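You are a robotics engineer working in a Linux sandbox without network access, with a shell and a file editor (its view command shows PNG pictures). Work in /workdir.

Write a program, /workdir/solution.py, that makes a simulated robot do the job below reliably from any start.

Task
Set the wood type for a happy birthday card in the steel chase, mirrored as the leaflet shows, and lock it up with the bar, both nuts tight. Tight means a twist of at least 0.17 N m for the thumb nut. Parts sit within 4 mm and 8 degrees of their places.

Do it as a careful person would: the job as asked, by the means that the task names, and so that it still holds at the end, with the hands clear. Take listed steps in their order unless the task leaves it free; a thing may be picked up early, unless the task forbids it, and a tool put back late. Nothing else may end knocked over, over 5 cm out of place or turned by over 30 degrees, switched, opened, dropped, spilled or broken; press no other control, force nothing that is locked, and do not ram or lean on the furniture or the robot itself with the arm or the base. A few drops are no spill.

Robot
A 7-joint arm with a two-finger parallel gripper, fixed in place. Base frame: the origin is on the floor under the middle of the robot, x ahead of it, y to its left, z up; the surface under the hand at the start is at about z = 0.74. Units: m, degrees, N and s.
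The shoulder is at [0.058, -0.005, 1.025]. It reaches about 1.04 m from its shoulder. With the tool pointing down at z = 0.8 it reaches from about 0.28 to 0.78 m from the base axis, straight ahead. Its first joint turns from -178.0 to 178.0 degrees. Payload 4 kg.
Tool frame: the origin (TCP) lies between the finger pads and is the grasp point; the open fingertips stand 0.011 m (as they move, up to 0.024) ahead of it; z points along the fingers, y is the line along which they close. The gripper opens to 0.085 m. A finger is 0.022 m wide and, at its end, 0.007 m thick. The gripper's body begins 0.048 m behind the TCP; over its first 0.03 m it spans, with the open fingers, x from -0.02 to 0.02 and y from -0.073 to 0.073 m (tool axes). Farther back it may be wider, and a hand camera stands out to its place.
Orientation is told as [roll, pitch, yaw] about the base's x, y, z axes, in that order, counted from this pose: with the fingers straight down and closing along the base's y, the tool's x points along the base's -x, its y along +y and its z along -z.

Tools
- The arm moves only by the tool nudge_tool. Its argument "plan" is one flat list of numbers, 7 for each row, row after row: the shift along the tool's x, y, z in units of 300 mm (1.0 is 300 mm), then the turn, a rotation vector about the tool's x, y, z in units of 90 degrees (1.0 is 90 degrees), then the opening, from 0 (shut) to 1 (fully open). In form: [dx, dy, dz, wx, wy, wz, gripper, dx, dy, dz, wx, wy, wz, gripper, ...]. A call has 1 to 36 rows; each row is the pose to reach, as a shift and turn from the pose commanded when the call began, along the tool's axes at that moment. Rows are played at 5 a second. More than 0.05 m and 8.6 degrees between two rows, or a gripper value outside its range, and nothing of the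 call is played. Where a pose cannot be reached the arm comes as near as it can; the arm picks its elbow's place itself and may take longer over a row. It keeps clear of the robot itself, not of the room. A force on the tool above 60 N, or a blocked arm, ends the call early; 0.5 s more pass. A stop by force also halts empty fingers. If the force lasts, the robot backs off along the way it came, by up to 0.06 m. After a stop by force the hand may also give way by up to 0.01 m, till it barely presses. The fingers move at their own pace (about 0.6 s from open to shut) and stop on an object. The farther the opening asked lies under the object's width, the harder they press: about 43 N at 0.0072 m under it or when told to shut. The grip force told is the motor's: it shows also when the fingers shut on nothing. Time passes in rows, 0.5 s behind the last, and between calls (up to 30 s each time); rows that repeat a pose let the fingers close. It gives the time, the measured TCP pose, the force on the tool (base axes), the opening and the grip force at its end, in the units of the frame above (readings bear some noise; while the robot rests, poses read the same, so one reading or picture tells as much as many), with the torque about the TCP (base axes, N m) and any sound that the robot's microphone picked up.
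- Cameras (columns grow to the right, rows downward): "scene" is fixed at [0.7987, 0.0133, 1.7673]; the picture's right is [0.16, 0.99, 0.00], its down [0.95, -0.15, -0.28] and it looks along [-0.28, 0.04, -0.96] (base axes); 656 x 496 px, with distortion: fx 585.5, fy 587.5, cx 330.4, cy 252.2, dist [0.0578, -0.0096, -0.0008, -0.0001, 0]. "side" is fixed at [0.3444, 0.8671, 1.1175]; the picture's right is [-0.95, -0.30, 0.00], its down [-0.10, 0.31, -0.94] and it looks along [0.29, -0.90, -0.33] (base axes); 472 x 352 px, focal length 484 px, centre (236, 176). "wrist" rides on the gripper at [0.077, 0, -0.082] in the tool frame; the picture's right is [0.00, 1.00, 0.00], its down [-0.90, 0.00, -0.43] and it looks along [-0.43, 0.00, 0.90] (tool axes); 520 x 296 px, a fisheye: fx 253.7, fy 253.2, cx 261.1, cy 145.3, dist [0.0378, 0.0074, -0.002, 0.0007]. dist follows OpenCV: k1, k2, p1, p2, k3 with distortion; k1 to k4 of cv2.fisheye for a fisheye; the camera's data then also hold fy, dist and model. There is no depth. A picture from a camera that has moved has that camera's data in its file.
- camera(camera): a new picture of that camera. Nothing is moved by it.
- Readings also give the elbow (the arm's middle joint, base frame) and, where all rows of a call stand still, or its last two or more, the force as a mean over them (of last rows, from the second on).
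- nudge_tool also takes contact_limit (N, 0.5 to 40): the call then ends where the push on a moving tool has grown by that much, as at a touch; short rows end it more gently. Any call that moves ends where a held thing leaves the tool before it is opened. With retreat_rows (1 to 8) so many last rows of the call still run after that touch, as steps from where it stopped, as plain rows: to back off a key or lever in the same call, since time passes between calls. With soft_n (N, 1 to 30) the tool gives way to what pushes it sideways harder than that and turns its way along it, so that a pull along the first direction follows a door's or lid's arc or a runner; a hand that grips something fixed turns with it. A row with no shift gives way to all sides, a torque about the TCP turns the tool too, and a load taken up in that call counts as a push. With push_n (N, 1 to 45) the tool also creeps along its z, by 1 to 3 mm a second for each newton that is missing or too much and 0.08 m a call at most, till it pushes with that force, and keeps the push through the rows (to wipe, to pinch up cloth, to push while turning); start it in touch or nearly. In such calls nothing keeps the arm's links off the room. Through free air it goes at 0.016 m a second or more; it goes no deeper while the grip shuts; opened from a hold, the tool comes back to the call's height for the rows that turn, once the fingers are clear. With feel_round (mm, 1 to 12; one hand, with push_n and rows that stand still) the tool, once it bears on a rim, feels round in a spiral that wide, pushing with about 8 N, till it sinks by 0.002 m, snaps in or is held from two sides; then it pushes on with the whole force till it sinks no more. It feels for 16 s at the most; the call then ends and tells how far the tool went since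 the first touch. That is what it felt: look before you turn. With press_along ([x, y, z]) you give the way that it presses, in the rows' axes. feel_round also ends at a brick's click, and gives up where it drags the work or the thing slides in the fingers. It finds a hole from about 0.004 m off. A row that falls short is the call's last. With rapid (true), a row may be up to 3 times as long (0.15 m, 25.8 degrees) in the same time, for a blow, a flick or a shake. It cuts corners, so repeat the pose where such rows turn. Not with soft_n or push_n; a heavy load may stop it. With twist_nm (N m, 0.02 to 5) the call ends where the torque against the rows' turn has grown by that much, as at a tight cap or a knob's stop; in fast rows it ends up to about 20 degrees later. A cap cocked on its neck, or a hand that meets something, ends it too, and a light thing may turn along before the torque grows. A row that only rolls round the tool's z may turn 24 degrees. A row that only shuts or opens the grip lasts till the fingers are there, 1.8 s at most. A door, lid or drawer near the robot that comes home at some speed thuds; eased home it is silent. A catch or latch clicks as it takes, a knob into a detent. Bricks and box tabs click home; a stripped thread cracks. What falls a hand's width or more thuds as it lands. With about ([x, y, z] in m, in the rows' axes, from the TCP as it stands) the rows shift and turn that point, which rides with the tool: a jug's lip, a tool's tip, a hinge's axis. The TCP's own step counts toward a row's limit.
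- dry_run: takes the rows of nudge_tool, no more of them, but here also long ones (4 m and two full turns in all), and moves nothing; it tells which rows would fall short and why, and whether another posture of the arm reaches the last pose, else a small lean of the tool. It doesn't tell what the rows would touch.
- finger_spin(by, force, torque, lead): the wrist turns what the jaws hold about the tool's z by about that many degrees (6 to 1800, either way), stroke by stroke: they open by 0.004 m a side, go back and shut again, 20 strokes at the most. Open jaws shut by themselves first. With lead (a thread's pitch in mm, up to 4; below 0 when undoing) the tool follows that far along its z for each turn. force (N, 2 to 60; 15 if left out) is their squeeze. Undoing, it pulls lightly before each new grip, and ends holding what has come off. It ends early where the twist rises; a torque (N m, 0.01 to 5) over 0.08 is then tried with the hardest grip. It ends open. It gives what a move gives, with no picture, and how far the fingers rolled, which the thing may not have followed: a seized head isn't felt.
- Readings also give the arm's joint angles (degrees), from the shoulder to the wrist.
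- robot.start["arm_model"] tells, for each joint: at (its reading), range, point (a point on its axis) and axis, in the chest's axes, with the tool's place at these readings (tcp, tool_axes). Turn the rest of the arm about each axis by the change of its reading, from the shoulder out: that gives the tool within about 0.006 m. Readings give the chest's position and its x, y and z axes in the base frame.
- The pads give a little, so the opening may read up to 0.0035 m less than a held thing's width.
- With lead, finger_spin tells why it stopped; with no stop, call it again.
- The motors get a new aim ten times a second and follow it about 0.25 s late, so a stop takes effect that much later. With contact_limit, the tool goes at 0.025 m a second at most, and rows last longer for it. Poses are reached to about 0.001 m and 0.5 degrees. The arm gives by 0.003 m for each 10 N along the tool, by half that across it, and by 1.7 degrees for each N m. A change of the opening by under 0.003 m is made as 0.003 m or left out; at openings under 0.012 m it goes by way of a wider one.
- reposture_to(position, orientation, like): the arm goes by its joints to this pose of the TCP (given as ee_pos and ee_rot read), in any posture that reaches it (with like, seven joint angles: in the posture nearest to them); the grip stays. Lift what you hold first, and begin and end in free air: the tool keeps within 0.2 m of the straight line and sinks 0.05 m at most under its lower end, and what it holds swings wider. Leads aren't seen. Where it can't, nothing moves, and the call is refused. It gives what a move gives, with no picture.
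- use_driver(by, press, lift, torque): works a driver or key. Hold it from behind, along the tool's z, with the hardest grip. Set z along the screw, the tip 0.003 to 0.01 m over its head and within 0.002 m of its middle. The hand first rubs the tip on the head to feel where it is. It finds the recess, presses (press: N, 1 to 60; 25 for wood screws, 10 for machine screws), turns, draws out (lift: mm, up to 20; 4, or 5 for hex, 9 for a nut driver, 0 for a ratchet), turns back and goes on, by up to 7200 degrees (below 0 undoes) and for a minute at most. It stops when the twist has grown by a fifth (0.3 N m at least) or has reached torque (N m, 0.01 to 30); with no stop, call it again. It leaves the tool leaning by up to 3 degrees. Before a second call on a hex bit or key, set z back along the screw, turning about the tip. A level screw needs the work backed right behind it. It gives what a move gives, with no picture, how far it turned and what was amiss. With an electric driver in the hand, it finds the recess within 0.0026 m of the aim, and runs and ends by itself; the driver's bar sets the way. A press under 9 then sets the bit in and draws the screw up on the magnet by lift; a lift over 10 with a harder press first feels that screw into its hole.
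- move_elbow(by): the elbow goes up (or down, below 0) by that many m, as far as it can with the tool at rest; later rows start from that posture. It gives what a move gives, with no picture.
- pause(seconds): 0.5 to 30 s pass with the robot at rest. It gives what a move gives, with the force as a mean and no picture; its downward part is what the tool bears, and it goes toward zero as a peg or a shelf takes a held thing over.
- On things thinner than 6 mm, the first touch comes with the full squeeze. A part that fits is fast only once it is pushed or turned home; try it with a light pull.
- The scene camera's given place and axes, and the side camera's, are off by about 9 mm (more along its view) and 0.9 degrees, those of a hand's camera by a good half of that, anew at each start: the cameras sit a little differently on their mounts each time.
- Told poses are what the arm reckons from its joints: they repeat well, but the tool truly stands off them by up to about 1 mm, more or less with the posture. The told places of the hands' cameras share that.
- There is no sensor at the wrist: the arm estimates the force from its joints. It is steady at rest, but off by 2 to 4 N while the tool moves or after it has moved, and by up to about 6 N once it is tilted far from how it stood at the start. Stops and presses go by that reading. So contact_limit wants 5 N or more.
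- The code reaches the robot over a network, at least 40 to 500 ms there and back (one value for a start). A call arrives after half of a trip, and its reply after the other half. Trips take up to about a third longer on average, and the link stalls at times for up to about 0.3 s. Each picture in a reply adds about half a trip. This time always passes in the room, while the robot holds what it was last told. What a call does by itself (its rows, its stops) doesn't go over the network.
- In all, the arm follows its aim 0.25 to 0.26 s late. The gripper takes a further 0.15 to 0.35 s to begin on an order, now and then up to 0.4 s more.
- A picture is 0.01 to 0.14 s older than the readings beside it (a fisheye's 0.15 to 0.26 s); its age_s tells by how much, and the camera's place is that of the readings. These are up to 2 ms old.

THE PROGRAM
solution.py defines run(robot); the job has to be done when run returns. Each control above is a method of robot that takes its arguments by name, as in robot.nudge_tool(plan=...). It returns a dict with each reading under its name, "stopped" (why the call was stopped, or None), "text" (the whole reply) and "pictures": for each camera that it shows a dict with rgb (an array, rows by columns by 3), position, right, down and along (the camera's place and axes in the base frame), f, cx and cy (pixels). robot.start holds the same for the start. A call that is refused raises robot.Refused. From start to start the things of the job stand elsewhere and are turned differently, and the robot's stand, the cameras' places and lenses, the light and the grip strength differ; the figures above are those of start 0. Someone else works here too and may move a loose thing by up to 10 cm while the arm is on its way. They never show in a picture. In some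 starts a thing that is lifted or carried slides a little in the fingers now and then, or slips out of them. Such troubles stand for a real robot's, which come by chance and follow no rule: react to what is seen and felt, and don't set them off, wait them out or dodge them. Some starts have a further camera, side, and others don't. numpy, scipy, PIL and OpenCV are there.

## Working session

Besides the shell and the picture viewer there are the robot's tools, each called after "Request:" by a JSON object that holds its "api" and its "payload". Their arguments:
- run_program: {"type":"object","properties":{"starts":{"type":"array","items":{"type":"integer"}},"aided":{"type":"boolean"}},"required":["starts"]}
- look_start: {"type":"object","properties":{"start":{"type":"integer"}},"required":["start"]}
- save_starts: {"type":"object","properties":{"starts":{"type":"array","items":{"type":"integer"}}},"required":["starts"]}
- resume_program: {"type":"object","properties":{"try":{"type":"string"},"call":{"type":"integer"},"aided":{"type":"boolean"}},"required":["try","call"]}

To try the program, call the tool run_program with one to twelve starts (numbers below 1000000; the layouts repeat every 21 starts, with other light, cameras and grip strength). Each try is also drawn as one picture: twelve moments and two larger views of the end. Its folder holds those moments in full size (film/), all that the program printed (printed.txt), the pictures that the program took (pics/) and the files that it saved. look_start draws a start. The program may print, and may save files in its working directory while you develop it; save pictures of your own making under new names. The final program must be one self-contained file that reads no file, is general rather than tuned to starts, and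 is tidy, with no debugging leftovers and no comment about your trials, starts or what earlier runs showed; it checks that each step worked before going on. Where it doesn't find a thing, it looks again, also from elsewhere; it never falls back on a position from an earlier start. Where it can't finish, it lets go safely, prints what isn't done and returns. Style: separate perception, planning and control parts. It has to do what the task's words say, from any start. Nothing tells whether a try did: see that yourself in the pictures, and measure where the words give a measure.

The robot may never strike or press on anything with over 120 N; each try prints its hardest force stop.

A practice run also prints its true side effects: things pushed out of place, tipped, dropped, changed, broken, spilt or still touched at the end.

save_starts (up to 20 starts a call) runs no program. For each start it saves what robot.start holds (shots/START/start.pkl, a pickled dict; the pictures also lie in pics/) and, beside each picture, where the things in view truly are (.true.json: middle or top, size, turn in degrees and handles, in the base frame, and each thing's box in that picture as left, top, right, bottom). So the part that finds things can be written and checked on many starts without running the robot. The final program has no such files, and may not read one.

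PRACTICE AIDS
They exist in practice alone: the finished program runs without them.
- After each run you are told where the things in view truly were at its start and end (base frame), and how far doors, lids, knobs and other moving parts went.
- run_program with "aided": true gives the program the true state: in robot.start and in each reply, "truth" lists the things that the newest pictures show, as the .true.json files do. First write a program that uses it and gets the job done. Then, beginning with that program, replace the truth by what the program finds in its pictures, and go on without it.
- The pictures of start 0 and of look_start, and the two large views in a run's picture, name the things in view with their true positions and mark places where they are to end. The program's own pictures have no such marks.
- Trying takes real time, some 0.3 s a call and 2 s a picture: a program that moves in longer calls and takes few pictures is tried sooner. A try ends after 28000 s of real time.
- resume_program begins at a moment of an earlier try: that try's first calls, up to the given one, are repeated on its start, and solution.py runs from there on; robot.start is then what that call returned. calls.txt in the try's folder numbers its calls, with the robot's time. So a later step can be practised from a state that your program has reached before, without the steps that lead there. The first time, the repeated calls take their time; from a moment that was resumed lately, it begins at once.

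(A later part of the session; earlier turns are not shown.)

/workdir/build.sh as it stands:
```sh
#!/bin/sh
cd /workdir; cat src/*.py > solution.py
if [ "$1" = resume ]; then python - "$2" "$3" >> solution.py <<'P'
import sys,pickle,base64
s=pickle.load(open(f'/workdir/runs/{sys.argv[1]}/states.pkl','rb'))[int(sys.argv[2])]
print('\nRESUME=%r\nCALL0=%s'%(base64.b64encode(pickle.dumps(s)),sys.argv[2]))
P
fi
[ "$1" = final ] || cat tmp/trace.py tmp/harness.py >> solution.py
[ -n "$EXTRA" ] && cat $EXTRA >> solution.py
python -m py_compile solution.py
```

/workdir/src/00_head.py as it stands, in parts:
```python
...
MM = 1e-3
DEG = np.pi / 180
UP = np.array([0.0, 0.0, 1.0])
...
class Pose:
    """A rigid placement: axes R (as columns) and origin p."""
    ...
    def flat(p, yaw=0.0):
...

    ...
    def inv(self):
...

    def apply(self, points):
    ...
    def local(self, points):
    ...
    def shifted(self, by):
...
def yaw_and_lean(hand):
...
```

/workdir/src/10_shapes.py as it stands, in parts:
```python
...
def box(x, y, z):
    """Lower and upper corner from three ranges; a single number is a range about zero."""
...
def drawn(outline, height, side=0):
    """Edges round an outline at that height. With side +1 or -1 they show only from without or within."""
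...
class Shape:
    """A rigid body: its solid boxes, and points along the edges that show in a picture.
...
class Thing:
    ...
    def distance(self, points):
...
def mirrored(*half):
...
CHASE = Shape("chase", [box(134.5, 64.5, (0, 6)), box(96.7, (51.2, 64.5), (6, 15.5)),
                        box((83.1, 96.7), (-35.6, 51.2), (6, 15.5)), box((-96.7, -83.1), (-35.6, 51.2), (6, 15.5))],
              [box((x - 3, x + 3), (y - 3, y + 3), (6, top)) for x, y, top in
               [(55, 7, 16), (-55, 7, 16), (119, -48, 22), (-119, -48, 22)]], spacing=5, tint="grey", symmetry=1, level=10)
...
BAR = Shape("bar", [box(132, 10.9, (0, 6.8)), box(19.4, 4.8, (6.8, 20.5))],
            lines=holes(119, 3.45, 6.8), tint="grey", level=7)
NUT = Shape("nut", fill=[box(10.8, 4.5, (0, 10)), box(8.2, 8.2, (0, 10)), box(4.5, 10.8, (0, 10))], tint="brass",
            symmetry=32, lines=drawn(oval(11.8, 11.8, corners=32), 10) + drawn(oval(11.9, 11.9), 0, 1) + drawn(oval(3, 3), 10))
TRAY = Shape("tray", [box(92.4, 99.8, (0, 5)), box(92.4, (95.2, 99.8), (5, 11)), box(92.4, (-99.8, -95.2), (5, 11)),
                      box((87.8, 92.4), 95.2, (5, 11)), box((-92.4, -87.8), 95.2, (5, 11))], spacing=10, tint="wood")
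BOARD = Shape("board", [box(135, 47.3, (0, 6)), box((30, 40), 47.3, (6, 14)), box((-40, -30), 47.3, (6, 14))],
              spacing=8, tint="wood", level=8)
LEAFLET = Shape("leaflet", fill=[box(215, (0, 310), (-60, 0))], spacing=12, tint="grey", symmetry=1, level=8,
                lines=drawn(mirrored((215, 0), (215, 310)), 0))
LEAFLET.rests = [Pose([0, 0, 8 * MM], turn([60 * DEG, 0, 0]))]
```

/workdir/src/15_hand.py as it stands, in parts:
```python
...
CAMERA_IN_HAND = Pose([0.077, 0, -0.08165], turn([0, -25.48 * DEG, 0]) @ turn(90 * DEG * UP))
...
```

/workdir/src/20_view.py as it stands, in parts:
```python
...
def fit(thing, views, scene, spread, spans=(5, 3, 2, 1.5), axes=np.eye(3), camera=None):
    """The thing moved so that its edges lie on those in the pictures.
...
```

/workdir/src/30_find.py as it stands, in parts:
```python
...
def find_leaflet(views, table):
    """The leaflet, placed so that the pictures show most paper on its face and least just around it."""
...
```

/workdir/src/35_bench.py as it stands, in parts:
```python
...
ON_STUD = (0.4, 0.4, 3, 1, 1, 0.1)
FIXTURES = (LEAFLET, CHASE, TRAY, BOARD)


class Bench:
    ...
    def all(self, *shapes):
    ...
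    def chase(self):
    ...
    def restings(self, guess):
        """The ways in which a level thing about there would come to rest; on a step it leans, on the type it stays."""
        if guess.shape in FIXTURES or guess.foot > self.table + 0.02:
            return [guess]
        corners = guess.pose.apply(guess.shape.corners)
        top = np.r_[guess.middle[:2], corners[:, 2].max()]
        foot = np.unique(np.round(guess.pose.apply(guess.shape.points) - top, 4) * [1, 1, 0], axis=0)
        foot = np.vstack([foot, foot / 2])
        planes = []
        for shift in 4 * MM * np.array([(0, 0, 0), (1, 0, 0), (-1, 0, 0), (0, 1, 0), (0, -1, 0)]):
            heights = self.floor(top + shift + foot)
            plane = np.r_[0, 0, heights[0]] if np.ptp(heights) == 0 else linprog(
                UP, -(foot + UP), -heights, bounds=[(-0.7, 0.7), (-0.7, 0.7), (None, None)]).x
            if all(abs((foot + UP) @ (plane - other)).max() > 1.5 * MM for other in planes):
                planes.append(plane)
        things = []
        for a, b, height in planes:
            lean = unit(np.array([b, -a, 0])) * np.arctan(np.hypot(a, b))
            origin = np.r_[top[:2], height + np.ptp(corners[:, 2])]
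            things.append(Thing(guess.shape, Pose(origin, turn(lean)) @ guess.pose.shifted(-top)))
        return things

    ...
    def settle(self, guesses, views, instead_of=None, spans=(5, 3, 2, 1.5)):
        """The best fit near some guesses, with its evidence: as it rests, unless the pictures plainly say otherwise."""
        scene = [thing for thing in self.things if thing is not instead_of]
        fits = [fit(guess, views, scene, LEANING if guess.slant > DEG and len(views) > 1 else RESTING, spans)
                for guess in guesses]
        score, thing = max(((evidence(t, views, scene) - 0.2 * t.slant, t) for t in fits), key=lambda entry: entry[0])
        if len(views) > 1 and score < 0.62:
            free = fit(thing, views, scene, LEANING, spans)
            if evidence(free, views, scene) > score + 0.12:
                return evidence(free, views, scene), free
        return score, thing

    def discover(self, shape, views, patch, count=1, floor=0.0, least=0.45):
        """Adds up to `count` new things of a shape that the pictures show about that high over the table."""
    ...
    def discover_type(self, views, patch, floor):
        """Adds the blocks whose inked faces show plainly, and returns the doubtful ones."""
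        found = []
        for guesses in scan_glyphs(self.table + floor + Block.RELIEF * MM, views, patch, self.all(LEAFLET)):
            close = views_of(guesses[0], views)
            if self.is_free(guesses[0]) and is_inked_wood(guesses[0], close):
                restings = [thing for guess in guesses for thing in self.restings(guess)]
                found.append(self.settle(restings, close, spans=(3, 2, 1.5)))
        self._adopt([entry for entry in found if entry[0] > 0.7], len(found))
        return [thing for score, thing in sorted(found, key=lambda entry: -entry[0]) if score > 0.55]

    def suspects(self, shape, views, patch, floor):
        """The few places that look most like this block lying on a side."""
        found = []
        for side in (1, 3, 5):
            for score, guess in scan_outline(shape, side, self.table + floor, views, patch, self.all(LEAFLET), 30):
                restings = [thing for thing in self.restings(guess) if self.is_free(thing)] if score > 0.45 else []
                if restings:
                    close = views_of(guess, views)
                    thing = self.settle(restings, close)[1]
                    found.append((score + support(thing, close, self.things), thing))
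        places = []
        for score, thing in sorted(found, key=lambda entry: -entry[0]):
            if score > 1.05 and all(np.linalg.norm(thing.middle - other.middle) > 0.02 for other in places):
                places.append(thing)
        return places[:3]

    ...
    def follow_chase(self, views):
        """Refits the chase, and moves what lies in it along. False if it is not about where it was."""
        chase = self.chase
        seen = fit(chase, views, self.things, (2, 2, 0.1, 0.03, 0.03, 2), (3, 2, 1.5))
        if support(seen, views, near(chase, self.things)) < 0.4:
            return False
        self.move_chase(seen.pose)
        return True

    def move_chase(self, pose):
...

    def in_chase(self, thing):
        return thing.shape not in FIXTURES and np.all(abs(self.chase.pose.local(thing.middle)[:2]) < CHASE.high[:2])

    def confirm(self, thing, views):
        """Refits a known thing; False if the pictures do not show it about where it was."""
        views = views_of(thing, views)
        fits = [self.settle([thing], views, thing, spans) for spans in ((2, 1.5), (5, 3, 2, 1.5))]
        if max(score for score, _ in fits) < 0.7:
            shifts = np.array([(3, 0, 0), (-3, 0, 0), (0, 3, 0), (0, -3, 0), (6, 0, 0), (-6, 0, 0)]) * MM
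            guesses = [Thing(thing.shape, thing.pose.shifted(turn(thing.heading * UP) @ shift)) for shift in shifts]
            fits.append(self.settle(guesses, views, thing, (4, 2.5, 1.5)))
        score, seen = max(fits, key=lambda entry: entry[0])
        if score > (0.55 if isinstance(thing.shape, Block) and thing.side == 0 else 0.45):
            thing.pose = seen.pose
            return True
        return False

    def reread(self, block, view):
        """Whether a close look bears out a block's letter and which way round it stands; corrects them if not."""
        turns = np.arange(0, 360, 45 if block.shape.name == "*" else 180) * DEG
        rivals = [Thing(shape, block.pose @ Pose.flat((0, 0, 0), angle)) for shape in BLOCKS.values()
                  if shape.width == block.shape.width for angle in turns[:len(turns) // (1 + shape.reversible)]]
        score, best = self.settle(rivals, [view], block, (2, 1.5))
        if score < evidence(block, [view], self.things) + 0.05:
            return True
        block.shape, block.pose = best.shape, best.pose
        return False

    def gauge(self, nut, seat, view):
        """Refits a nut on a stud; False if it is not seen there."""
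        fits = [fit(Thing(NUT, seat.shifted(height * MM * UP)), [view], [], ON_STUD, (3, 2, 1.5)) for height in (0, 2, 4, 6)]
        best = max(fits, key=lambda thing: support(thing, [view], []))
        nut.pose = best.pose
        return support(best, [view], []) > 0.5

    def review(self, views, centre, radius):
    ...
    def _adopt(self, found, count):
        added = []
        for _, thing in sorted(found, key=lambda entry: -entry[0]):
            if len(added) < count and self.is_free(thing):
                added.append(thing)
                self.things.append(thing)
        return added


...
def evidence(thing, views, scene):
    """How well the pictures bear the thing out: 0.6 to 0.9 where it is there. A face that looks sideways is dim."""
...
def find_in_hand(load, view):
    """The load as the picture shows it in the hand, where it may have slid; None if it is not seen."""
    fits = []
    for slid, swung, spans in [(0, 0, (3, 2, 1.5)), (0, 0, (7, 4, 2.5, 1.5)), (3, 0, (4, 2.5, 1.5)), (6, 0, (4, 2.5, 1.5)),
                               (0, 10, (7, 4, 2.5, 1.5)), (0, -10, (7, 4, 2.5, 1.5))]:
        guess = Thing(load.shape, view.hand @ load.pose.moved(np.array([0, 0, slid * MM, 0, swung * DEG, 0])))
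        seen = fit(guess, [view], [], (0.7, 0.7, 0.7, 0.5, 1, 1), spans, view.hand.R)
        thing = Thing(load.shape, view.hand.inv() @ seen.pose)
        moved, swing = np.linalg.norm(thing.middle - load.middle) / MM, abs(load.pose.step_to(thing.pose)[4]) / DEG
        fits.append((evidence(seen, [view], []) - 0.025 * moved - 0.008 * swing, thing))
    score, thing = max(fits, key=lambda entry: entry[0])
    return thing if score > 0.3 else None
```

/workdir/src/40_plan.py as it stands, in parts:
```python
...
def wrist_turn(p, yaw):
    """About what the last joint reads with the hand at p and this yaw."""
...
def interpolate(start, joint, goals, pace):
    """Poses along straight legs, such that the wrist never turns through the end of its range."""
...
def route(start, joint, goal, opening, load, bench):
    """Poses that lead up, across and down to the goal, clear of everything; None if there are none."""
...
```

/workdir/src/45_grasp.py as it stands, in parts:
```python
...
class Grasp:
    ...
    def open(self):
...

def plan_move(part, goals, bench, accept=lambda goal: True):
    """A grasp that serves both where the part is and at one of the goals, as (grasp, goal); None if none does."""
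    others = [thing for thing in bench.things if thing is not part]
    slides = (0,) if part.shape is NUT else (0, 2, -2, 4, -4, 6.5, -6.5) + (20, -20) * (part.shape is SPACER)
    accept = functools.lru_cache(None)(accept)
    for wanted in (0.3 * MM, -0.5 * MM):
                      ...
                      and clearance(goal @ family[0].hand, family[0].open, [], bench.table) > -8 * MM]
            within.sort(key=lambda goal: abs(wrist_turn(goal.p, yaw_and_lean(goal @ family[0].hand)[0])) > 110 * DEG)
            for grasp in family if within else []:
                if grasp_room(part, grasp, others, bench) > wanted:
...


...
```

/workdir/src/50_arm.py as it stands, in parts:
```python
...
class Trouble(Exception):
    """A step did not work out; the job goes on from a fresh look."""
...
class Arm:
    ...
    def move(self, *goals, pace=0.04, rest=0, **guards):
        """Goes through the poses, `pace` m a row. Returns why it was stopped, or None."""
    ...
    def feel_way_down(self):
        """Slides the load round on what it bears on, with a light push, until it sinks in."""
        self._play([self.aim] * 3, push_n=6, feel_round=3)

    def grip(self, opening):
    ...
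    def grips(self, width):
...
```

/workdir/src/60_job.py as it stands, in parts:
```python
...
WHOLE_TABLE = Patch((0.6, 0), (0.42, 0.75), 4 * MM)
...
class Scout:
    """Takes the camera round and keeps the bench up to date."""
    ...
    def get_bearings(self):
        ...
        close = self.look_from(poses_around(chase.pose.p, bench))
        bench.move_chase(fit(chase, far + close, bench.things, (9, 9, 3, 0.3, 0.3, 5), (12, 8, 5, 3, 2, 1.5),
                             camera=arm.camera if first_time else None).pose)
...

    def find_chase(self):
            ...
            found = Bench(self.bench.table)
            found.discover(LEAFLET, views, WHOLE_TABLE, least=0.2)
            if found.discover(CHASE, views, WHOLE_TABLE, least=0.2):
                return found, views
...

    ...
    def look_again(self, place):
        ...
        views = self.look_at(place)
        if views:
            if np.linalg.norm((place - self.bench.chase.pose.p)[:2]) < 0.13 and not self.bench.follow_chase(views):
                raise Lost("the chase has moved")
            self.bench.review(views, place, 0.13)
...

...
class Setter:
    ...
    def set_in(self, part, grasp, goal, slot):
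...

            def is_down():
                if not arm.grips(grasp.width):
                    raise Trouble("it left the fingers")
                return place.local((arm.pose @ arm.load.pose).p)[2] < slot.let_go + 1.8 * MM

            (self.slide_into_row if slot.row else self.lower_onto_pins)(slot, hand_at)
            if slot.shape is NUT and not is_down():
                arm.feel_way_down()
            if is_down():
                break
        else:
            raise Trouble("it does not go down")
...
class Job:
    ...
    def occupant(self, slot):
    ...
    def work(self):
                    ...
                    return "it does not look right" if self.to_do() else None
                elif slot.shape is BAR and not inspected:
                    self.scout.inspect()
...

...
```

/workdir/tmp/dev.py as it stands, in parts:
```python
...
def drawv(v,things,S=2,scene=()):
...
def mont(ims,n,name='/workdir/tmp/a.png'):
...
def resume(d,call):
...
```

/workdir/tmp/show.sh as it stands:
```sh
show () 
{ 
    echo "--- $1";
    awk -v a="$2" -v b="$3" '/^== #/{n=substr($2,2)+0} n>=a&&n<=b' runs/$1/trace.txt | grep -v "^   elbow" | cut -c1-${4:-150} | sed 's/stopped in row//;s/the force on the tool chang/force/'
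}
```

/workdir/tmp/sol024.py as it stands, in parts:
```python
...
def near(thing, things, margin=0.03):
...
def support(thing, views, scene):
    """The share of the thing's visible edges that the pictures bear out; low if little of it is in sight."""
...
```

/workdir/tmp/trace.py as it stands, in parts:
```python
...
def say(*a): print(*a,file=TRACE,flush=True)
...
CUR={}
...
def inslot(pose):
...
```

```bash
cd /workdir; python - <<'E'
def sub(f,a,b,n=1):
    s=open(f).read(); assert s.count(a)>=1,(f,a); open(f,'w').write(s.replace(a,b,n))
sub('src/10_shapes.py','''LEAFLET = Shape("leaflet", fill=[box(215, (0, 310), (-60, 0))], spacing=12, tint="grey", symmetry=1, level=8,
                lines=drawn(mirrored((215, 0), (215, 310)), 0))''','''LEAFLET = Shape("leaflet", fill=[box(215, (0, 310), (-60, 0))], lines=drawn(mirrored((215, 0), (215, 310)), 0),
                spacing=12)''')
sub('src/60_job.py','''            found.discover(LEAFLET, views, WHOLE_TABLE, least=0.2)
''','''            found.things.append(find_leaflet(views, found.table))
''')
sub('src/35_bench.py','''        if len(views) > 1 and score < 0.62:''','''        if len(views) > 1 and score < 0.62 and thing.shape not in FIXTURES:''')
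sub('src/35_bench.py','''        chase = self.chase
        seen = fit(chase, views, self.things, (2, 2, 0.1, 0.03, 0.03, 2), (3, 2, 1.5))
        if support(seen, views, near(chase, self.things)) < 0.4:
            return False
        self.move_chase(seen.pose)
        return True
''','''        scene = near(self.chase, self.things)
        fits = [fit(self.chase, views, scene, (3, 3, 0.1, 0.03, 0.03, 2), spans) for spans in (NARROW, WIDE)]
        score, seen = max(((support(seen, views, scene), seen) for seen in fits), key=lambda entry: entry[0])
        if score > 0.4:
            self.move_chase(seen.pose)
        return score > 0.4
''')
sub('src/35_bench.py','''FIXTURES = (LEAFLET''','''NARROW, WIDE = (3, 2, 1.5), (12, 8, 5, 3, 2, 1.5)
FIXTURES = (LEAFLET''')
sub('src/45_grasp.py','''            within.sort(key=lambda goal: abs(wrist_turn(goal.p, yaw_and_lean(goal @ family[0].hand)[0])) > 110 * DEG)
''','''            within.sort(key=lambda goal: awkwardness(goal @ family[0].hand, bench))
''')
sub('src/45_grasp.py','''def plan_move(part''','''def awkwardness(hand, bench):
    """Least where the wrist has turn to spare and the camera is over the chase."""
    return (abs(wrist_turn(hand.p, yaw_and_lean(hand)[0])) > 125 * DEG,
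            np.linalg.norm((hand.apply(CAMERA_IN_HAND.p) - bench.chase.pose.p)[:2]))


def plan_move(part''')
sub('src/60_job.py','''            def is_down():
                if not arm.grips(grasp.width):
                    raise Trouble("it left the fingers")
                return place.local((arm.pose @ arm.load.pose).p)[2] < slot.let_go + 1.8 * MM

            (self.slide_into_row if slot.row else self.lower_onto_pins)(slot, hand_at)
            if slot.shape is NUT and not is_down():
                arm.feel_way_down()
            if is_down():
                break
''','''            def too_high():
                if not arm.grips(grasp.width):
                    raise Trouble("it left the fingers")
                return (place.local((arm.pose @ arm.load.pose).p)[2] - slot.let_go) / MM

            (self.slide_into_row if slot.row else self.lower_onto_pins)(slot, hand_at)
            if slot.shape is NUT and too_high() > 1.8:
                arm.feel_way_down()
            beside_stud = slot.shape is NUT and too_high() < -1.1
            if too_high() < 1.8 and not beside_stud:
                break
''')
sub('src/50_arm.py','feel_round=3','feel_round=2')
sub('src/60_job.py','''                elif slot.shape is BAR and not inspected:''','''                elif slot.shape in (BAR, NUT) and not self.occupant(slot) and not inspected:''')
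sub('src/60_job.py','''(9, 9, 3, 0.3, 0.3, 5), (12, 8, 5, 3, 2, 1.5),''','''(9, 9, 3, 0.3, 0.3, 5), WIDE,''')
E
cat > tmp/t_fc.py <<'E'
exec(open('/workdir/tmp/dev.py').read())
for d,c,calls in [('027_start24',538,(546,550,565,570,575,580)),('027_start36',479,(488,521,613))]:
    for call in calls:
        cam,b,V=resume(d,c); v=[v for v in V if v.call==call]
        if not v: continue
        p0=b.chase.pose; r=b.follow_chase(v); S=[.119,-.048,0]
        print(d,call,r,((b.chase.pose.apply(S)-p0.apply(S))@p0.R/MM).round(1),'%.2f'%support(b.chase,v,b.things))
E
python tmp/t_fc.py
```

```text
027_start24 546 True [-1.1 -4.8  0. ] 0.75
027_start24 565 True [-1.  -4.5 -0. ] 0.62
027_start24 570 True [-1.7 -4.9 -0. ] 0.54
027_start24 575 True [-2.8 -4.6 -0. ] 0.64
027_start24 580 True [-2.8 -4.3 -0. ] 0.65
027_start36 488 True [-0.4 -4.9  0. ] 0.61
027_start36 521 True [ 0.3 -4.3  0. ] 0.82
027_start36 613 True [ 0.5 -1.1 -0. ] 0.70
```

```bash
cd /workdir; cat > tmp/t_fc.py <<'E'
exec(open('/workdir/tmp/dev.py').read())
rng=np.random.default_rng(0)
def A(b,views):
    scene=near(b.chase,b.things)
    return [fit(b.chase,views,scene,(3,3,.1,.03,.03,2),s) for s in (NARROW,WIDE)]
def B(b,views):
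    scene=near(b.chase,b.things); F=A(b,views)
    best=max(F,key=lambda t:support(t,views,scene))
    return F+[fit(Thing(CHASE,best.pose@Pose(np.array(s)*MM)),views,scene,(3,3,.1,.03,.03,2),NARROW) for s in [(3,0,0),(-3,0,0),(0,3,0),(0,-3,0)]]
R={}
for d in sorted(glob.glob('runs/027_*')):
    d=d[5:]
    if d.endswith('31'): continue
    S=pickle.load(open(f'runs/{d}/states.pkl','rb')); cam,b,V=resume(d,max(S))
    for name,views in [('inspect',V[-3:]),('stroke',V[-4:-3])]:
        p=max(B(b,V[-3:]),key=lambda t:support(t,V[-3:],b.things)).pose
        for k in range(6):
            piv=Pose([rng.choice([-.119,.119]),-.048,0]); q=p@piv@Pose.flat(np.r_[rng.normal(0,1*MM,2),0],rng.uniform(-2.5,2.5)*DEG*(k>0))@piv.inv()
            for f in (A,B):
                b.move_chase(q); t=max(f(b,views),key=lambda t:support(t,views,b.things)); P=[[.119,-.048,0],[-.119,-.048,0]]
                R.setdefault((name,f.__name__),[]).append(np.linalg.norm(t.pose.apply(P)-p.apply(P),axis=1).max()/MM)
for k,v in R.items(): print(k,np.sort(v).round(1))
E
python tmp/t_fc.py
```

```text
('inspect', 'A') [0.  0.  0.  0.  0.  0.  0.  0.  0.  0.  0.  0.  0.  0.1 0.1 0.1 0.1 0.1 0.1 0.1 0.1 0.1 0.1 0.1 0.1 0.1 0.1 0.2 0.2 0.3 0.4 0.5 0.5 0.5 0.6 0.8 0.8 0.8 0.9 0.9 2.6 5.9]
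('inspect', 'B') [0.  0.  0.  0.  0.  0.  0.  0.  0.  0.  0.1 0.1 0.1 0.1 0.1 0.1 0.1 0.1 0.1 0.1 0.1 0.1 0.1 0.1 0.2 0.2 0.2 0.2 0.2 0.2 0.3 0.3 0.3 0.3 0.4 0.5 0.5 0.5 0.5 0.6 0.8 0.8]
('stroke', 'A') [0.2 0.2 0.2 0.2 0.2 0.3 0.4 0.5 0.5 0.6 0.8 0.9 1.  1.1 1.1 1.1 1.2 1.2 1.2 1.3 1.3 1.3 1.3 1.3 1.3 1.4 1.6 1.6 1.6 1.6 1.6 1.7 1.7 1.8 1.9 2.3 2.3 4.  6.4 7.3 7.6 8. ]
('stroke', 'B') [0.2 0.2 0.2 0.2 0.2 0.3 0.4 0.5 0.5 0.6 0.8 0.8 1.  1.1 1.1 1.1 1.2 1.2 1.2 1.3 1.3 1.3 1.4 1.4 1.4 1.5 1.5 1.6 1.6 1.6 1.6 1.7 1.7 1.8 1.9 1.9 2.3 2.3 4.  4.4 6.4 8. ]
```

```bash
cd /workdir; python - <<'E'
def sub(f,a,b,n=1):
    s=open(f).read(); assert s.count(a)>=1,(f,a); open(f,'w').write(s.replace(a,b,n))
sub('src/35_bench.py','''        scene = near(self.chase, self.things)
        fits = [fit(self.chase, views, scene, (3, 3, 0.1, 0.03, 0.03, 2), spans) for spans in (NARROW, WIDE)]
        score, seen = max(((support(seen, views, scene), seen) for seen in fits), key=lambda entry: entry[0])
        if score > 0.4:
''','''        scene = near(self.chase, self.things)

        def fitted(pose, spans):
            seen = fit(Thing(CHASE, pose), views, scene, (3, 3, 0.1, 0.03, 0.03, 2), spans)
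            return support(seen, views, scene), seen

        score, seen = best([fitted(self.chase.pose, spans) for spans in (NARROW, WIDE)])
        score, seen = best([(score + 0.02, seen)] + [fitted(seen.pose @ Pose(3 * MM * way), NARROW) for way in WAYS])
        if score > 0.4:
''')
sub('src/35_bench.py','''        for shift in 4 * MM * np.array([(0, 0, 0), (1, 0, 0), (-1, 0, 0), (0, 1, 0), (0, -1, 0)]):''','''        for shift in [0, *(4 * MM * WAYS)]:''')
sub('src/35_bench.py','''        score, thing = max(((evidence(t, views, scene) - 0.2 * t.slant, t) for t in fits), key=lambda entry: entry[0])''','''        score, thing = best((evidence(thing, views, scene) - 0.2 * thing.slant, thing) for thing in fits)''')
sub('src/35_bench.py','''        score, seen = max(fits, key=lambda entry: entry[0])''','''        score, seen = best(fits)''')
sub('src/35_bench.py','''    score, thing = max(fits, key=lambda entry: entry[0])''','''    score, thing = best(fits)''')
sub('src/35_bench.py','''        score, best = self.settle(rivals, [view], block, (2, 1.5))''','''        score, rival = self.settle(rivals, [view], block, (2, 1.5))''')
sub('src/35_bench.py','''best.shape, best.pose''','''rival.shape, rival.pose''')
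sub('src/35_bench.py','''        fits = [fit(Thing(NUT, seat.shifted(height * MM * UP)), [view], [], ON_STUD, (3, 2, 1.5)) for height in (0, 2, 4, 6)]
        best = max(fits, key=lambda thing: support(thing, [view], []))
        nut.pose = best.pose
        return support(best, [view], []) > 0.5
''','''        fits = [fit(Thing(NUT, seat.shifted(z * MM * UP)), [view], [], ON_STUD, NARROW) for z in (0, 2, 4, 6)]
        score, seen = best((support(thing, [view], []), thing) for thing in fits)
        nut.pose = seen.pose
        return score > 0.45
''')
sub('src/35_bench.py','''        for score, thing in sorted(found, key=lambda entry: -entry[0]):''','''        for score, thing in ranked(found):''')
sub('src/35_bench.py','''sorted(found, key=lambda entry: -entry[0]) if score''','''ranked(found) if score''')
sub('src/35_bench.py','''        for _, thing in sorted(found, key=lambda entry: -entry[0]):''','''        for _, thing in ranked(found):''')
sub('src/35_bench.py','''FIXTURES = (LEAFLET, CHASE, TRAY, BOARD)
''','''WAYS = np.array([(1, 0, 0), (-1, 0, 0), (0, 1, 0), (0, -1, 0)])
FIXTURES = (LEAFLET, CHASE, TRAY, BOARD)


def ranked(scored):
    """Pairs of a score and a thing, the highest score first."""
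    return sorted(scored, key=lambda entry: -entry[0])


def best(scored):
    return ranked(scored)[0]
''')
sub('src/35_bench.py','''            shifts = np.array([(3, 0, 0), (-3, 0, 0), (0, 3, 0), (0, -3, 0), (6, 0, 0), (-6, 0, 0)]) * MM
''','''            shifts = np.vstack([3 * WAYS, 6 * WAYS[:2]]) * MM
''')
sub('src/60_job.py','''        if views:
            if np.linalg.norm((place - self.bench.chase.pose.p)[:2]) < 0.13 and not self.bench.follow_chase(views):
''','''        if views:
            if self.bench.chase.distance(place[None] * [1, 1, 0] + self.bench.table * UP)[0] < 0.02 and not self.bench.follow_chase(views):
''')
E
grep -n "best_of\|best(" src/*.py | cut -c1-120 | head -20; grep -h gauge runs/02[47]_*/trace.txt | awk '{print $NF}' | sort -n | head -12 | tr '\n' ' '
```

```text
src/30_find.py:108:    score, yaw = best_of((correlate(maps, stencil(shape, side, yaw, patch.cell)), yaw) for yaw in yaw
src/30_find.py:113:def best_of(scored):
src/30_find.py:180:    found = [(block, *best_of((correlate(maps, glyph_pattern(block, step * 10 * DEG, patch.cell)[1])
src/35_bench.py:20:def best(scored):
src/35_bench.py:91:        score, thing = best((evidence(thing, views, scene) - 0.2 * thing.slant, thing) for thing in f
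src/35_bench.py:158:        score, seen = best([fitted(self.chase.pose, spans) for spans in (NARROW, WIDE)])
src/35_bench.py:159:        score, seen = best([(score + 0.02, seen)] + [fitted(seen.pose @ Pose(3 * MM * way), NARROW) 
src/35_bench.py:180:        score, seen = best(fits)
src/35_bench.py:200:        score, seen = best((support(thing, [view], []), thing) for thing in fits)
src/35_bench.py:262:    score, thing = best(fits)
0.54 0.56 0.57 0.59 0.59 0.59 0.60 0.60 0.61 0.61 0.62 0.62 
```

```bash
cd /workdir; python - <<'E'
def sub(f,a,b,n=1):
    s=open(f).read(); assert s.count(a)>=1,(f,a); open(f,'w').write(s.replace(a,b,n))
sub('src/60_job.py','''            if self.bench.chase.distance(place[None] * [1, 1, 0] + self.bench.table * UP)[0] < 0.02 and not self.bench.follow_chase(views):
''','''            if self.bench.over_chase(place) and not self.bench.follow_chase(views):
''')
sub('src/35_bench.py','''    def in_chase(self, thing):
        return thing.shape not in FIXTURES and np.all(abs(self.chase.pose.local(thing.middle)[:2]) < CHASE.high[:2])
''','''    def over_chase(self, place):
        return np.all(abs(self.chase.pose.local(place)[:2]) < CHASE.high[:2])

    def in_chase(self, thing):
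        return thing.shape not in FIXTURES and self.over_chase(thing.middle)
''')
E
cat > tmp/x_drop.py <<'E'

_travel=Scout.travel
DROPPED=Counter()
def travel(self,goal,rest=2):
    arm=self.arm
    if arm.load:
        global RNG
        if 'RNG' not in globals(): RNG=np.random.default_rng(int(abs(arm.robot.start['ee_pos'][1]*1e4+arm.robot.start['pictures']['wrist']['f']*100)))
        slot=CUR['slot']
        if not DROPPED[slot] and RNG.random()<(0.2 if slot.row else 0.6):
            DROPPED[slot]+=1
            legs=route(arm.aim,arm.joint,goal,max(arm.opening,arm.asked),arm.load,self.bench)
            path=interpolate(arm.aim,arm.joint,legs,0.02)
            k=max(1,len(path)-int(RNG.uniform(0,1)**1.5*min(len(path),10)))
            arm.move(*path[:k]); arm.grip(arm.opening+0.012); arm.grip(0)
            say('   DROP',inslot(arm.pose@arm.load.pose))
            raise Trouble('test drop')
    return _travel(self,goal,rest)
Scout.travel=travel
E
EXTRA=tmp/x_drop.py ./build.sh
```

```text
(no output)
```

Request:
{"api": "run_program", "payload": {"starts": [37,38,40,73], "aided": true}}

```text
start 37: the program ran to its end; ended at 2517 s after 1188 calls; force stops 0; side effects: none; picture: runs/028_start37/film.png
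truly, at the start (base frame, m): type chase middle [0.524, -0.051, 0.751], turned 161.0 degrees; daisy block middle [0.655, 0.242, 0.757], turned -159.0 degrees; letter h block middle [0.59, 0.123, 0.757], turned -89.0 degrees; letter a block middle [0.65, 0.175, 0.757], turned -92.0 degrees; letter p block middle [0.59, 0.227, 0.757], turned -93.0 degrees; letter p block middle [0.7, -0.452, 0.757], turned -3.0 degrees; letter y block middle [0.648, 0.109, 0.757], turned 148.0 degrees; daisy block middle [0.659, -0.338, 0.757], turned -102.0 degrees; letter b block middle [0.578, -0.427, 0.757], turned -104.0 degrees; letter i block middle [0.729, 0.124, 0.757], turned 164.0 degrees; letter r block middle [0.587, -0.331, 0.757], turned -122.0 degrees; letter t block middle [0.71, 0.175, 0.757], turned -93.0 degrees; letter h block middle [0.648, -0.389, 0.757], turned -100.0 degrees; letter d block middle [0.59, 0.175, 0.757], turned -91.0 degrees; letter a block middle [0.589, -0.376, 0.757], turned -99.0 degrees; letter y block middle [0.718, -0.351, 0.757], turned -103.0 degrees
truly, at the end (base frame, m): type chase middle [0.524, -0.052, 0.751], turned 161.0 degrees; daisy block middle [0.45, -0.061, 0.758], turned 161.0 degrees; letter h block middle [0.473, -0.069, 0.758], turned -19.0 degrees; letter a block middle [0.578, -0.05, 0.758], turned 161.0 degrees; letter p block middle [0.514, -0.084, 0.758], turned 161.0 degrees; letter p block middle [0.534, -0.091, 0.758], turned 161.0 degrees; letter y block middle [0.555, -0.098, 0.758], turned 161.0 degrees; daisy block middle [0.578, -0.106, 0.758], turned -19.0 degrees; letter b block middle [0.464, -0.01, 0.758], turned 161.0 degrees; letter i block middle [0.48, -0.016, 0.758], turned 161.0 degrees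; letter r block middle [0.497, -0.022, 0.758], turned 161.0 degrees; letter t block middle [0.517, -0.029, 0.758], turned 161.0 degrees; letter h block middle [0.537, -0.036, 0.758], turned -19.0 degrees; letter d block middle [0.557, -0.043, 0.758], turned 161.0 degrees; letter a block middle [0.494, -0.077, 0.758], turned 161.0 degrees; letter y block middle [0.598, -0.057, 0.758], turned 161.0 degrees
#62 the spacer trouble: test drop
#132 P in the top row trouble: test drop
#161 staged P
#174 staged P
#311 R in the bottom row trouble: test drop
#371 staged A
#373 P in the top row trouble: it is not where it was
#411 staged P
#423 staged P
#448 staged H
#473 staged *
#495 * in the top row trouble: test drop
#528 staged R
#541 staged R
#598 T in the bottom row trouble: test drop
#627 staged B
#638 staged I
#649 staged R
#702 staged B
#710 B in the bottom row trouble: test drop
#737 staged B
#750 staged B
#778 the bar trouble: test drop
#820 the left nut trouble: test drop
#1023 the right nut trouble: test drop
The type is set and locked up, and both nuts are tight.

start 38: the program ran to its end; ended at 717 s after 325 calls; force stops 0; side effects: none; picture: runs/028_start38/film.png
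truly, at the start (base frame, m): type chase middle [0.528, 0.01, 0.751], turned -94.0 degrees; daisy block middle [0.6, 0.327, 0.757], turned -87.0 degrees; letter h block middle [0.54, 0.223, 0.757], turned -89.0 degrees; letter a block middle [0.6, 0.275, 0.757], turned -92.0 degrees; letter p block middle [0.525, 0.319, 0.757], turned -11.0 degrees; letter p block middle [0.6, -0.327, 0.757], turned -93.0 degrees; letter y block middle [0.589, 0.205, 0.757], turned -63.0 degrees; daisy block middle [0.6, -0.223, 0.757], turned -90.0 degrees; letter b block middle [0.54, -0.327, 0.757], turned -92.0 degrees; letter i block middle [0.66, 0.223, 0.757], turned -91.0 degrees; letter r block middle [0.662, -0.34, 0.757], turned -24.0 degrees; letter t block middle [0.66, 0.275, 0.757], turned -93.0 degrees; letter h block middle [0.6, -0.275, 0.757], turned -88.0 degrees; letter d block middle [0.54, 0.275, 0.757], turned -91.0 degrees; letter a block middle [0.54, -0.275, 0.757], turned -87.0 degrees; letter y block middle [0.66, -0.223, 0.757], turned -91.0 degrees
truly, at the end (base frame, m): type chase middle [0.528, 0.01, 0.751], turned -94.0 degrees; daisy block middle [0.567, 0.076, 0.758], turned 86.0 degrees; letter h block middle [0.54, 0.223, 0.757], turned -89.0 degrees; letter a block middle [0.566, -0.036, 0.763], turned -2.0 degrees; letter p block middle [0.562, 0.008, 0.758], turned -94.0 degrees; letter p block middle [0.564, 0.03, 0.758], turned -94.0 degrees; letter y block middle [0.565, 0.051, 0.758], turned -94.0 degrees; daisy block middle [0.6, -0.223, 0.757], turned -90.0 degrees; letter b block middle [0.54, -0.327, 0.757], turned -92.0 degrees; letter i block middle [0.66, 0.223, 0.757], turned -91.0 degrees; letter r block middle [0.662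, -0.34, 0.757], turned -24.0 degrees; letter t block middle [0.66, 0.275, 0.757], turned -93.0 degrees; letter h block middle [0.6, -0.275, 0.757], turned -88.0 degrees; letter d block middle [0.54, 0.275, 0.757], turned -91.0 degrees; letter a block middle [0.54, -0.275, 0.757], turned -87.0 degrees; letter y block middle [0.66, -0.223, 0.757], turned -91.0 degrees
#60 the spacer trouble: it did not come up
#76 the spacer trouble: test drop
#163 A in the top row trouble: test drop
#182 A in the top row trouble: the hand has no room
#189 A in the top row trouble: the hand has no room
#245 A in the top row trouble: the hand has no room
#252 A in the top row trouble: the hand has no room
#259 A in the top row trouble: the hand has no room
#315 A in the top row trouble: the hand has no room
#322 A in the top row trouble: the hand has no room
Stopped (the hand has no room). Not done: A in the top row, H in the top row, * in the top row, Y in the bottom row, A in the bottom row, D in the bottom row, H in the bottom row, T in the bottom row, R in the bottom row, I in the bottom row, B in the bottom row, the bar, the left nut, the right nut.

start 40: the program ran to its end; ended at 1937 s after 1128 calls; force stops 0; side effects: none; picture: runs/028_start40/film.png
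truly, at the start (base frame, m): type chase middle [0.494, 0.058, 0.751], turned 76.0 degrees; daisy block middle [0.6, 0.377, 0.757], turned -87.0 degrees; letter h block middle [0.54, 0.273, 0.757], turned -89.0 degrees; letter a block middle [0.6, 0.325, 0.757], turned -92.0 degrees; letter p block middle [0.54, 0.377, 0.757], turned -93.0 degrees; letter p block middle [0.676, -0.277, 0.757], turned 149.0 degrees; letter y block middle [0.6, 0.273, 0.757], turned -90.0 degrees; daisy block middle [0.6, -0.173, 0.757], turned -90.0 degrees; letter b block middle [0.54, -0.277, 0.757], turned -92.0 degrees; letter i block middle [0.66, 0.273, 0.757], turned -91.0 degrees; letter r block middle [0.54, -0.173, 0.757], turned -89.0 degrees; letter t block middle [0.656, 0.314, 0.757], turned 158.0 degrees; letter h block middle [0.601, -0.283, 0.757], turned 83.0 degrees; letter d block middle [0.54, 0.325, 0.757], turned -91.0 degrees; letter a block middle [0.54, -0.225, 0.757], turned -87.0 degrees; letter y block middle [0.66, -0.173, 0.757], turned -91.0 degrees
truly, at the end (base frame, m): type chase middle [0.494, 0.058, 0.751], turned 76.0 degrees; daisy block middle [0.445, -0.001, 0.758], turned 76.0 degrees; letter h block middle [0.471, 0.106, 0.758], turned 76.0 degrees; letter a block middle [0.466, 0.086, 0.758], turned 76.0 degrees; letter p block middle [0.455, 0.044, 0.758], turned 76.0 degrees; letter p block middle [0.461, 0.065, 0.758], turned 76.0 degrees; letter y block middle [0.496, -0.017, 0.758], turned 76.0 degrees; daisy block middle [0.477, 0.131, 0.758], turned -104.0 degrees; letter b block middle [0.53, 0.122, 0.758], turned 75.0 degrees; letter i block middle [0.525, 0.104, 0.758], turned 76.0 degrees; letter r block middle [0.523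, 0.087, 0.758], turned 76.0 degrees; letter t block middle [0.516, 0.067, 0.758], turned 76.0 degrees; letter h block middle [0.511, 0.045, 0.758], turned -104.0 degrees; letter d block middle [0.506, 0.025, 0.758], turned 76.0 degrees; letter a block middle [0.501, 0.004, 0.758], turned 76.0 degrees; letter y block middle [0.451, 0.023, 0.758], turned 76.0 degrees
#91 Y in the top row trouble: test drop
#136 staged Y
#221 Y in the bottom row trouble: it did not stay as it was put down
#253 Y in the bottom row trouble: it did not stay as it was put down
#263 Y in the bottom row trouble: it is not where it was
#487 the bar trouble: it is not where it was
#556 the bar trouble: it is not where it was
#674 the bar trouble: it is not where it was
#798 the bar trouble: it is not where it was
#838 the bar trouble: it is not where it was
#986 the bar trouble: it is not where it was
#1074 the bar trouble: it is not where it was
#1125 the bar trouble: it is not where it was
Stopped (it is not where it was). Not done: the bar, the left nut, the right nut.

start 73: the program ran to its end; ended at 575 s after 285 calls; force stops 0; side effects: none; picture: runs/028_start73/film.png
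truly, at the start (base frame, m): type chase middle [0.519, 0.05, 0.751], turned -65.0 degrees; daisy block middle [0.65, 0.377, 0.757], turned -87.0 degrees; letter h block middle [0.59, 0.273, 0.757], turned -89.0 degrees; letter a block middle [0.65, 0.325, 0.757], turned -92.0 degrees; letter p block middle [0.59, 0.377, 0.757], turned -93.0 degrees; letter p block middle [0.664, -0.282, 0.757], turned 11.0 degrees; letter y block middle [0.65, 0.273, 0.757], turned -90.0 degrees; daisy block middle [0.65, -0.173, 0.757], turned -90.0 degrees; letter b block middle [0.649, -0.229, 0.757], turned -41.0 degrees; letter i block middle [0.71, 0.273, 0.757], turned -91.0 degrees; letter r block middle [0.59, -0.173, 0.757], turned -89.0 degrees; letter t block middle [0.71, 0.325, 0.757], turned -93.0 degrees; letter h block middle [0.713, -0.272, 0.757], turned -63.0 degrees; letter d block middle [0.59, 0.325, 0.757], turned -91.0 degrees; letter a block middle [0.59, -0.225, 0.757], turned -87.0 degrees; letter y block middle [0.773, -0.133, 0.752], turned 86.0 degrees
truly, at the end (base frame, m): type chase middle [0.519, 0.05, 0.751], turned -65.0 degrees; daisy block middle [0.521, 0.127, 0.758], turned 115.0 degrees; letter h block middle [0.59, 0.273, 0.757], turned -89.0 degrees; letter a block middle [0.65, 0.325, 0.757], turned -92.0 degrees; letter p block middle [0.59, 0.377, 0.757], turned -93.0 degrees; letter p block middle [0.664, -0.282, 0.757], turned 11.0 degrees; letter y block middle [0.557, 0.056, 0.762], turned -155.0 degrees; daisy block middle [0.65, -0.173, 0.757], turned -90.0 degrees; letter b block middle [0.649, -0.229, 0.757], turned -41.0 degrees; letter i block middle [0.71, 0.273, 0.757], turned -91.0 degrees; letter r block middle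 [0.59, -0.173, 0.757], turned -89.0 degrees; letter t block middle [0.71, 0.325, 0.757], turned -93.0 degrees; letter h block middle [0.713, -0.272, 0.757], turned -63.0 degrees; letter d block middle [0.59, 0.325, 0.757], turned -91.0 degrees; letter a block middle [0.59, -0.225, 0.757], turned -87.0 degrees; letter y block middle [0.531, 0.104, 0.758], turned -64.0 degrees
#91 Y in the top row trouble: test drop
#121 staged Y
#135 P in the top row trouble: the hand has no room
#142 P in the top row trouble: the hand has no room
#149 P in the top row trouble: the hand has no room
#205 P in the top row trouble: the hand has no room
#212 P in the top row trouble: the hand has no room
#219 P in the top row trouble: the hand has no room
#275 P in the top row trouble: the hand has no room
#282 P in the top row trouble: the hand has no room
Stopped (the hand has no room). Not done: P in the top row, P in the top row, A in the top row, H in the top row, * in the top row, Y in the bottom row, A in the bottom row, D in the bottom row, H in the bottom row, T in the bottom row, R in the bottom row, I in the bottom row, B in the bottom row, the bar, the left nut, the right nut.
```

```bash
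cd /workdir; . tmp/show.sh; show 028_start38 155 185 170 | grep -v "move  at\|chase True"; show 028_start73 80 140 170 | grep -v "move  at\|chase True"; show 028_start40 205 275 170 | grep -v "move  at\|chase True";  show 028_start40 480 560 170 | grep -v "move  at\|chase True"
cat > tmp/t4.py <<'E'
exec(open('/workdir/tmp/dev.py').read())
ims=[]
for d,c in [('028_start38',182),('028_start73',135),('028_start40',487)]:
    S=pickle.load(open(f'runs/{d}/states.pkl','rb')); c=max(k for k in S if k<=c); cam,b,V=resume(d,c)
    v0=[v for v in V if v.call>c][:3:2] 
    for v in v0: ims.append(drawv(v,[t for t in b.things if t.shape not in FIXTURES],S=1.5,scene=b.things))
mont(ims,2)
E
python tmp/t4.py
```

```text
--- 028_start38
== #155 t264 A in the top row
   confirm A True 0.80 moved -0.0 -0.7 -0.0 -0.0 0.0 0.1 
   #160 picked at 599.7 274.9 756.8 side 0 slant 0 w 34.0 open 34.0 grasp 2.0 0.0 36.3 tilt 0 j 30.2 53.4 7.2 68.3 -6.6 59.0 65.2
   DROP 0.1 -0.1 41.9 -0.0 0.2 -0.1
  !! TROUBLE #163 test drop
  recover #163 
   suspects A [(5, '566.5 -34.8 762.2'), (1, '522.0 76.0 756.9'), (1, '644.3 86.0 757.5')]
   adopt [('A', 1, '27', '565.8 -35.6 763.3')] ['0.80']
   examined A 566.5 -34.8 762.2 5 -> [('A', 1)]
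   missing []
== #182 t314 A in the top row
  !! TROUBLE #182 the hand has no room
  recover #182 
   missing []
--- 028_start73
== #83 t152 Y in the top row
   confirm Y True 0.71 moved 0.0 -0.4 -0.0 -0.0 0.0 -0.3 
   #88 picked at 649.1 273.2 756.6 side 0 slant 0 w 34.0 open 34.0 grasp 2.0 0.0 36.3 tilt 0 j 25.3 59.3 1.7 54.9 -1.6 66.0 66.1
   DROP 0.2 0.2 41.5 0.2 -0.1 0.0
  !! TROUBLE #91 test drop
  recover #91 
   suspects Y [(5, '556.6 55.3 761.0')]
   adopt [('Y', 2, '19', '556.1 56.7 762.3')] ['0.71']
   examined Y 556.6 55.3 761.0 5 -> [('Y', 2)]
   missing []
== #110 t202 Y in the top row
   confirm Y True 0.74 moved 0.1 -0.2 -0.0 -0.0 0.0 -0.2 
   #115 picked at 772.8 -132.6 751.7 side 0 slant 0 w 21.5 open 21.6 grasp 0.0 3.3 37.1 tilt 7 j -10.3 65.8 2.5 41.3 -3.6 66.0 8.0
   in hand: ('-0.0 -0.2 0.2 0.2 -0.3 -0.0', '0.67')
   confirm Y True 0.68 moved 0.6 -0.3 -0.0 0.0 0.0 -0.4 
== #121 t226 Y in the top row
   confirm Y True 0.72 moved -0.3 0.2 0.0 -0.0 0.0 -0.1 
   #126 picked at 450.3 314.9 751.7 side 0 slant 0 w 34.0 open 34.0 grasp 2.0 0.0 36.3 tilt 0 j 34.1 43.4 -7.4 93.2 7.4 44.1 -6.3
   in hand: ('-0.7 -0.1 0.5 -0.0 0.5 -0.0', '0.62')
   confirm Y True 0.70 moved 0.5 -0.6 -0.0 0.0 0.0 1.0 slot 0.7 0.2 -0.0 0.0 0.0 1.0
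== #135 t251 P in the top row
  !! TROUBLE #135 the hand has no room
  recover #135 
   missing []
--- 028_start40
== #209 t369 Y in the bottom row
   confirm Y True 0.91 moved -0.2 0.1 -0.0 -0.0 0.0 0.3 
   #215 picked at 391.1 239.8 757.0 side 4 slant 0 w 21.5 open 21.6 grasp 0.0 -32.7 23.4 tilt 68 j 41.7 38.9 -16.5 108.7 41.8 50.1 38.3
   in hand: ('-0.5 0.1 0.9 0.0 -0.4 -0.2', '0.75')
   #218 move STOP out of reach at 305.3 150.5 32.0 0.5 0.6 9.9 F 0.5 0.0 1.2
   confirm Y False 0.18 moved 0.0 0.0 0.0 0.0 0.0 0.0 
  !! TROUBLE #221 it did not stay as it was put down
  recover #221 
   suspects Y [(3, '395.6 319.3 756.6'), (1, '505.2 388.3 761.2'), (1, '505.2 256.8 761.2')]
   adopt [('Y', 3, '0', '394.5 317.7 756.5')] ['0.83']
   examined Y 395.6 319.3 756.6 5 -> [('Y', 3)]
   missing ['bar']
== #240 t439 Y in the bottom row
   confirm Y True 0.89 moved 0.0 -0.0 -0.0 0.0 -0.0 0.5 
   #246 picked at 394.5 317.6 756.4 side 3 slant 0 w 21.5 open 21.6 grasp 0.0 32.7 23.4 tilt 68 j 42.8 36.3 -20.3 116.9 64.1 35.0 62.1
   in hand: ('-0.3 0.2 0.3 0.2 0.1 -0.3', '0.80')
   #250 move STOP out of reach at 306.0 151.3 16.7 0.2 0.6 10.3 F 0.7 -0.8 1.6
   confirm Y False -0.08 moved 0.0 0.0 0.0 0.0 0.0 0.0 
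  !! TROUBLE #253 it did not stay as it was put down
  recover #253 
   adopt [('Y', 0, '0', '404.4 319.0 751.2')] ['0.78']
   missing ['bar']
== #261 t484 Y in the bottom row
   confirm Y False 0.03 moved 0.0 0.0 0.0 0.0 0.0 0.0 
  !! TROUBLE #263 it is not where it was
  recover #263 afresh
   adopt [('chase', 0, '0', '493.9 57.6 750.7')] ['1.56', '0.72', '0.63', '0.59']
   adopt [('tray', 0, '0', '600.5 -224.5 745.2'), ('tray', 0, '0', '599.9 325.2 745.2')] ['1.84', '1.76', '0.75', '0.69']
   adopt [('board', 0, '0', '692.2 50.5 746.6')] ['1.46', '0.60', '0.72']
   confirm tray True 0.84 moved -0.1 -0.2 -0.1 -0.0 0.0 0.0 
   confirm board True 0.59 moved 0.1 0.0 -0.1 -0.0 -0.0 -0.0 
   confirm tray True 0.83 moved -0.0 0.2 -0.1 -0.0 0.0 0.0 
   adopt [('nut', 0, '0', '667.0 165.2 750.5'), ('nut', 0, '0', '620.2 4.2 744.7')] ['1.70', '1.50']
   adopt [('E', 0, '0', '659.9 377.5 756.2'), ('T', 0, '0', '656.0 314.4 756.1'), ('I', 0, '0', '660.0 273.3 756.1'), ('D', 0, '0', '539.8 325.2 756.1'), ('Y', 0, '0', '4
known chase leaflet spacer * Y P P A H * tray tray board nut nut E T I D Y A L R B H | missing ['bar'] table 739.7
   missing ['bar']
--- 028_start40
== #485 t856 the bar
   confirm bar False 0.14 moved 0.0 0.0 0.0 0.0 0.0 0.0 
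  !! TROUBLE #487 it is not where it was
  recover #487 
   missing ['bar']
== #494 t875 the bar
   adopt [('bar', 0, '12', '534.7 -44.2 780.0')] ['0.76']
   confirm bar False 0.14 moved 0.0 0.0 0.0 0.0 0.0 0.0 slot -91.0 -15.9 24.5 -10.2 8.3 -88.7
   review dropped ['bar']
== #518 t911 the bar
   adopt [('bar', 0, '6', '543.0 47.7 754.2')] ['0.78']
   confirm bar False 0.12 moved 0.0 0.0 0.0 0.0 0.0 0.0 slot 1.9 -1.0 -1.4 5.2 1.9 -2.1
   review dropped ['bar']
== #536 t943 the bar
   adopt [('bar', 0, '4', '194.5 15.8 745.5')] ['1.16']
== #554 t977 the bar
   confirm bar False 0.09 moved 0.0 0.0 0.0 0.0 0.0 0.0 
  !! TROUBLE #556 it is not where it was
  recover #556 
   missing ['bar']
```

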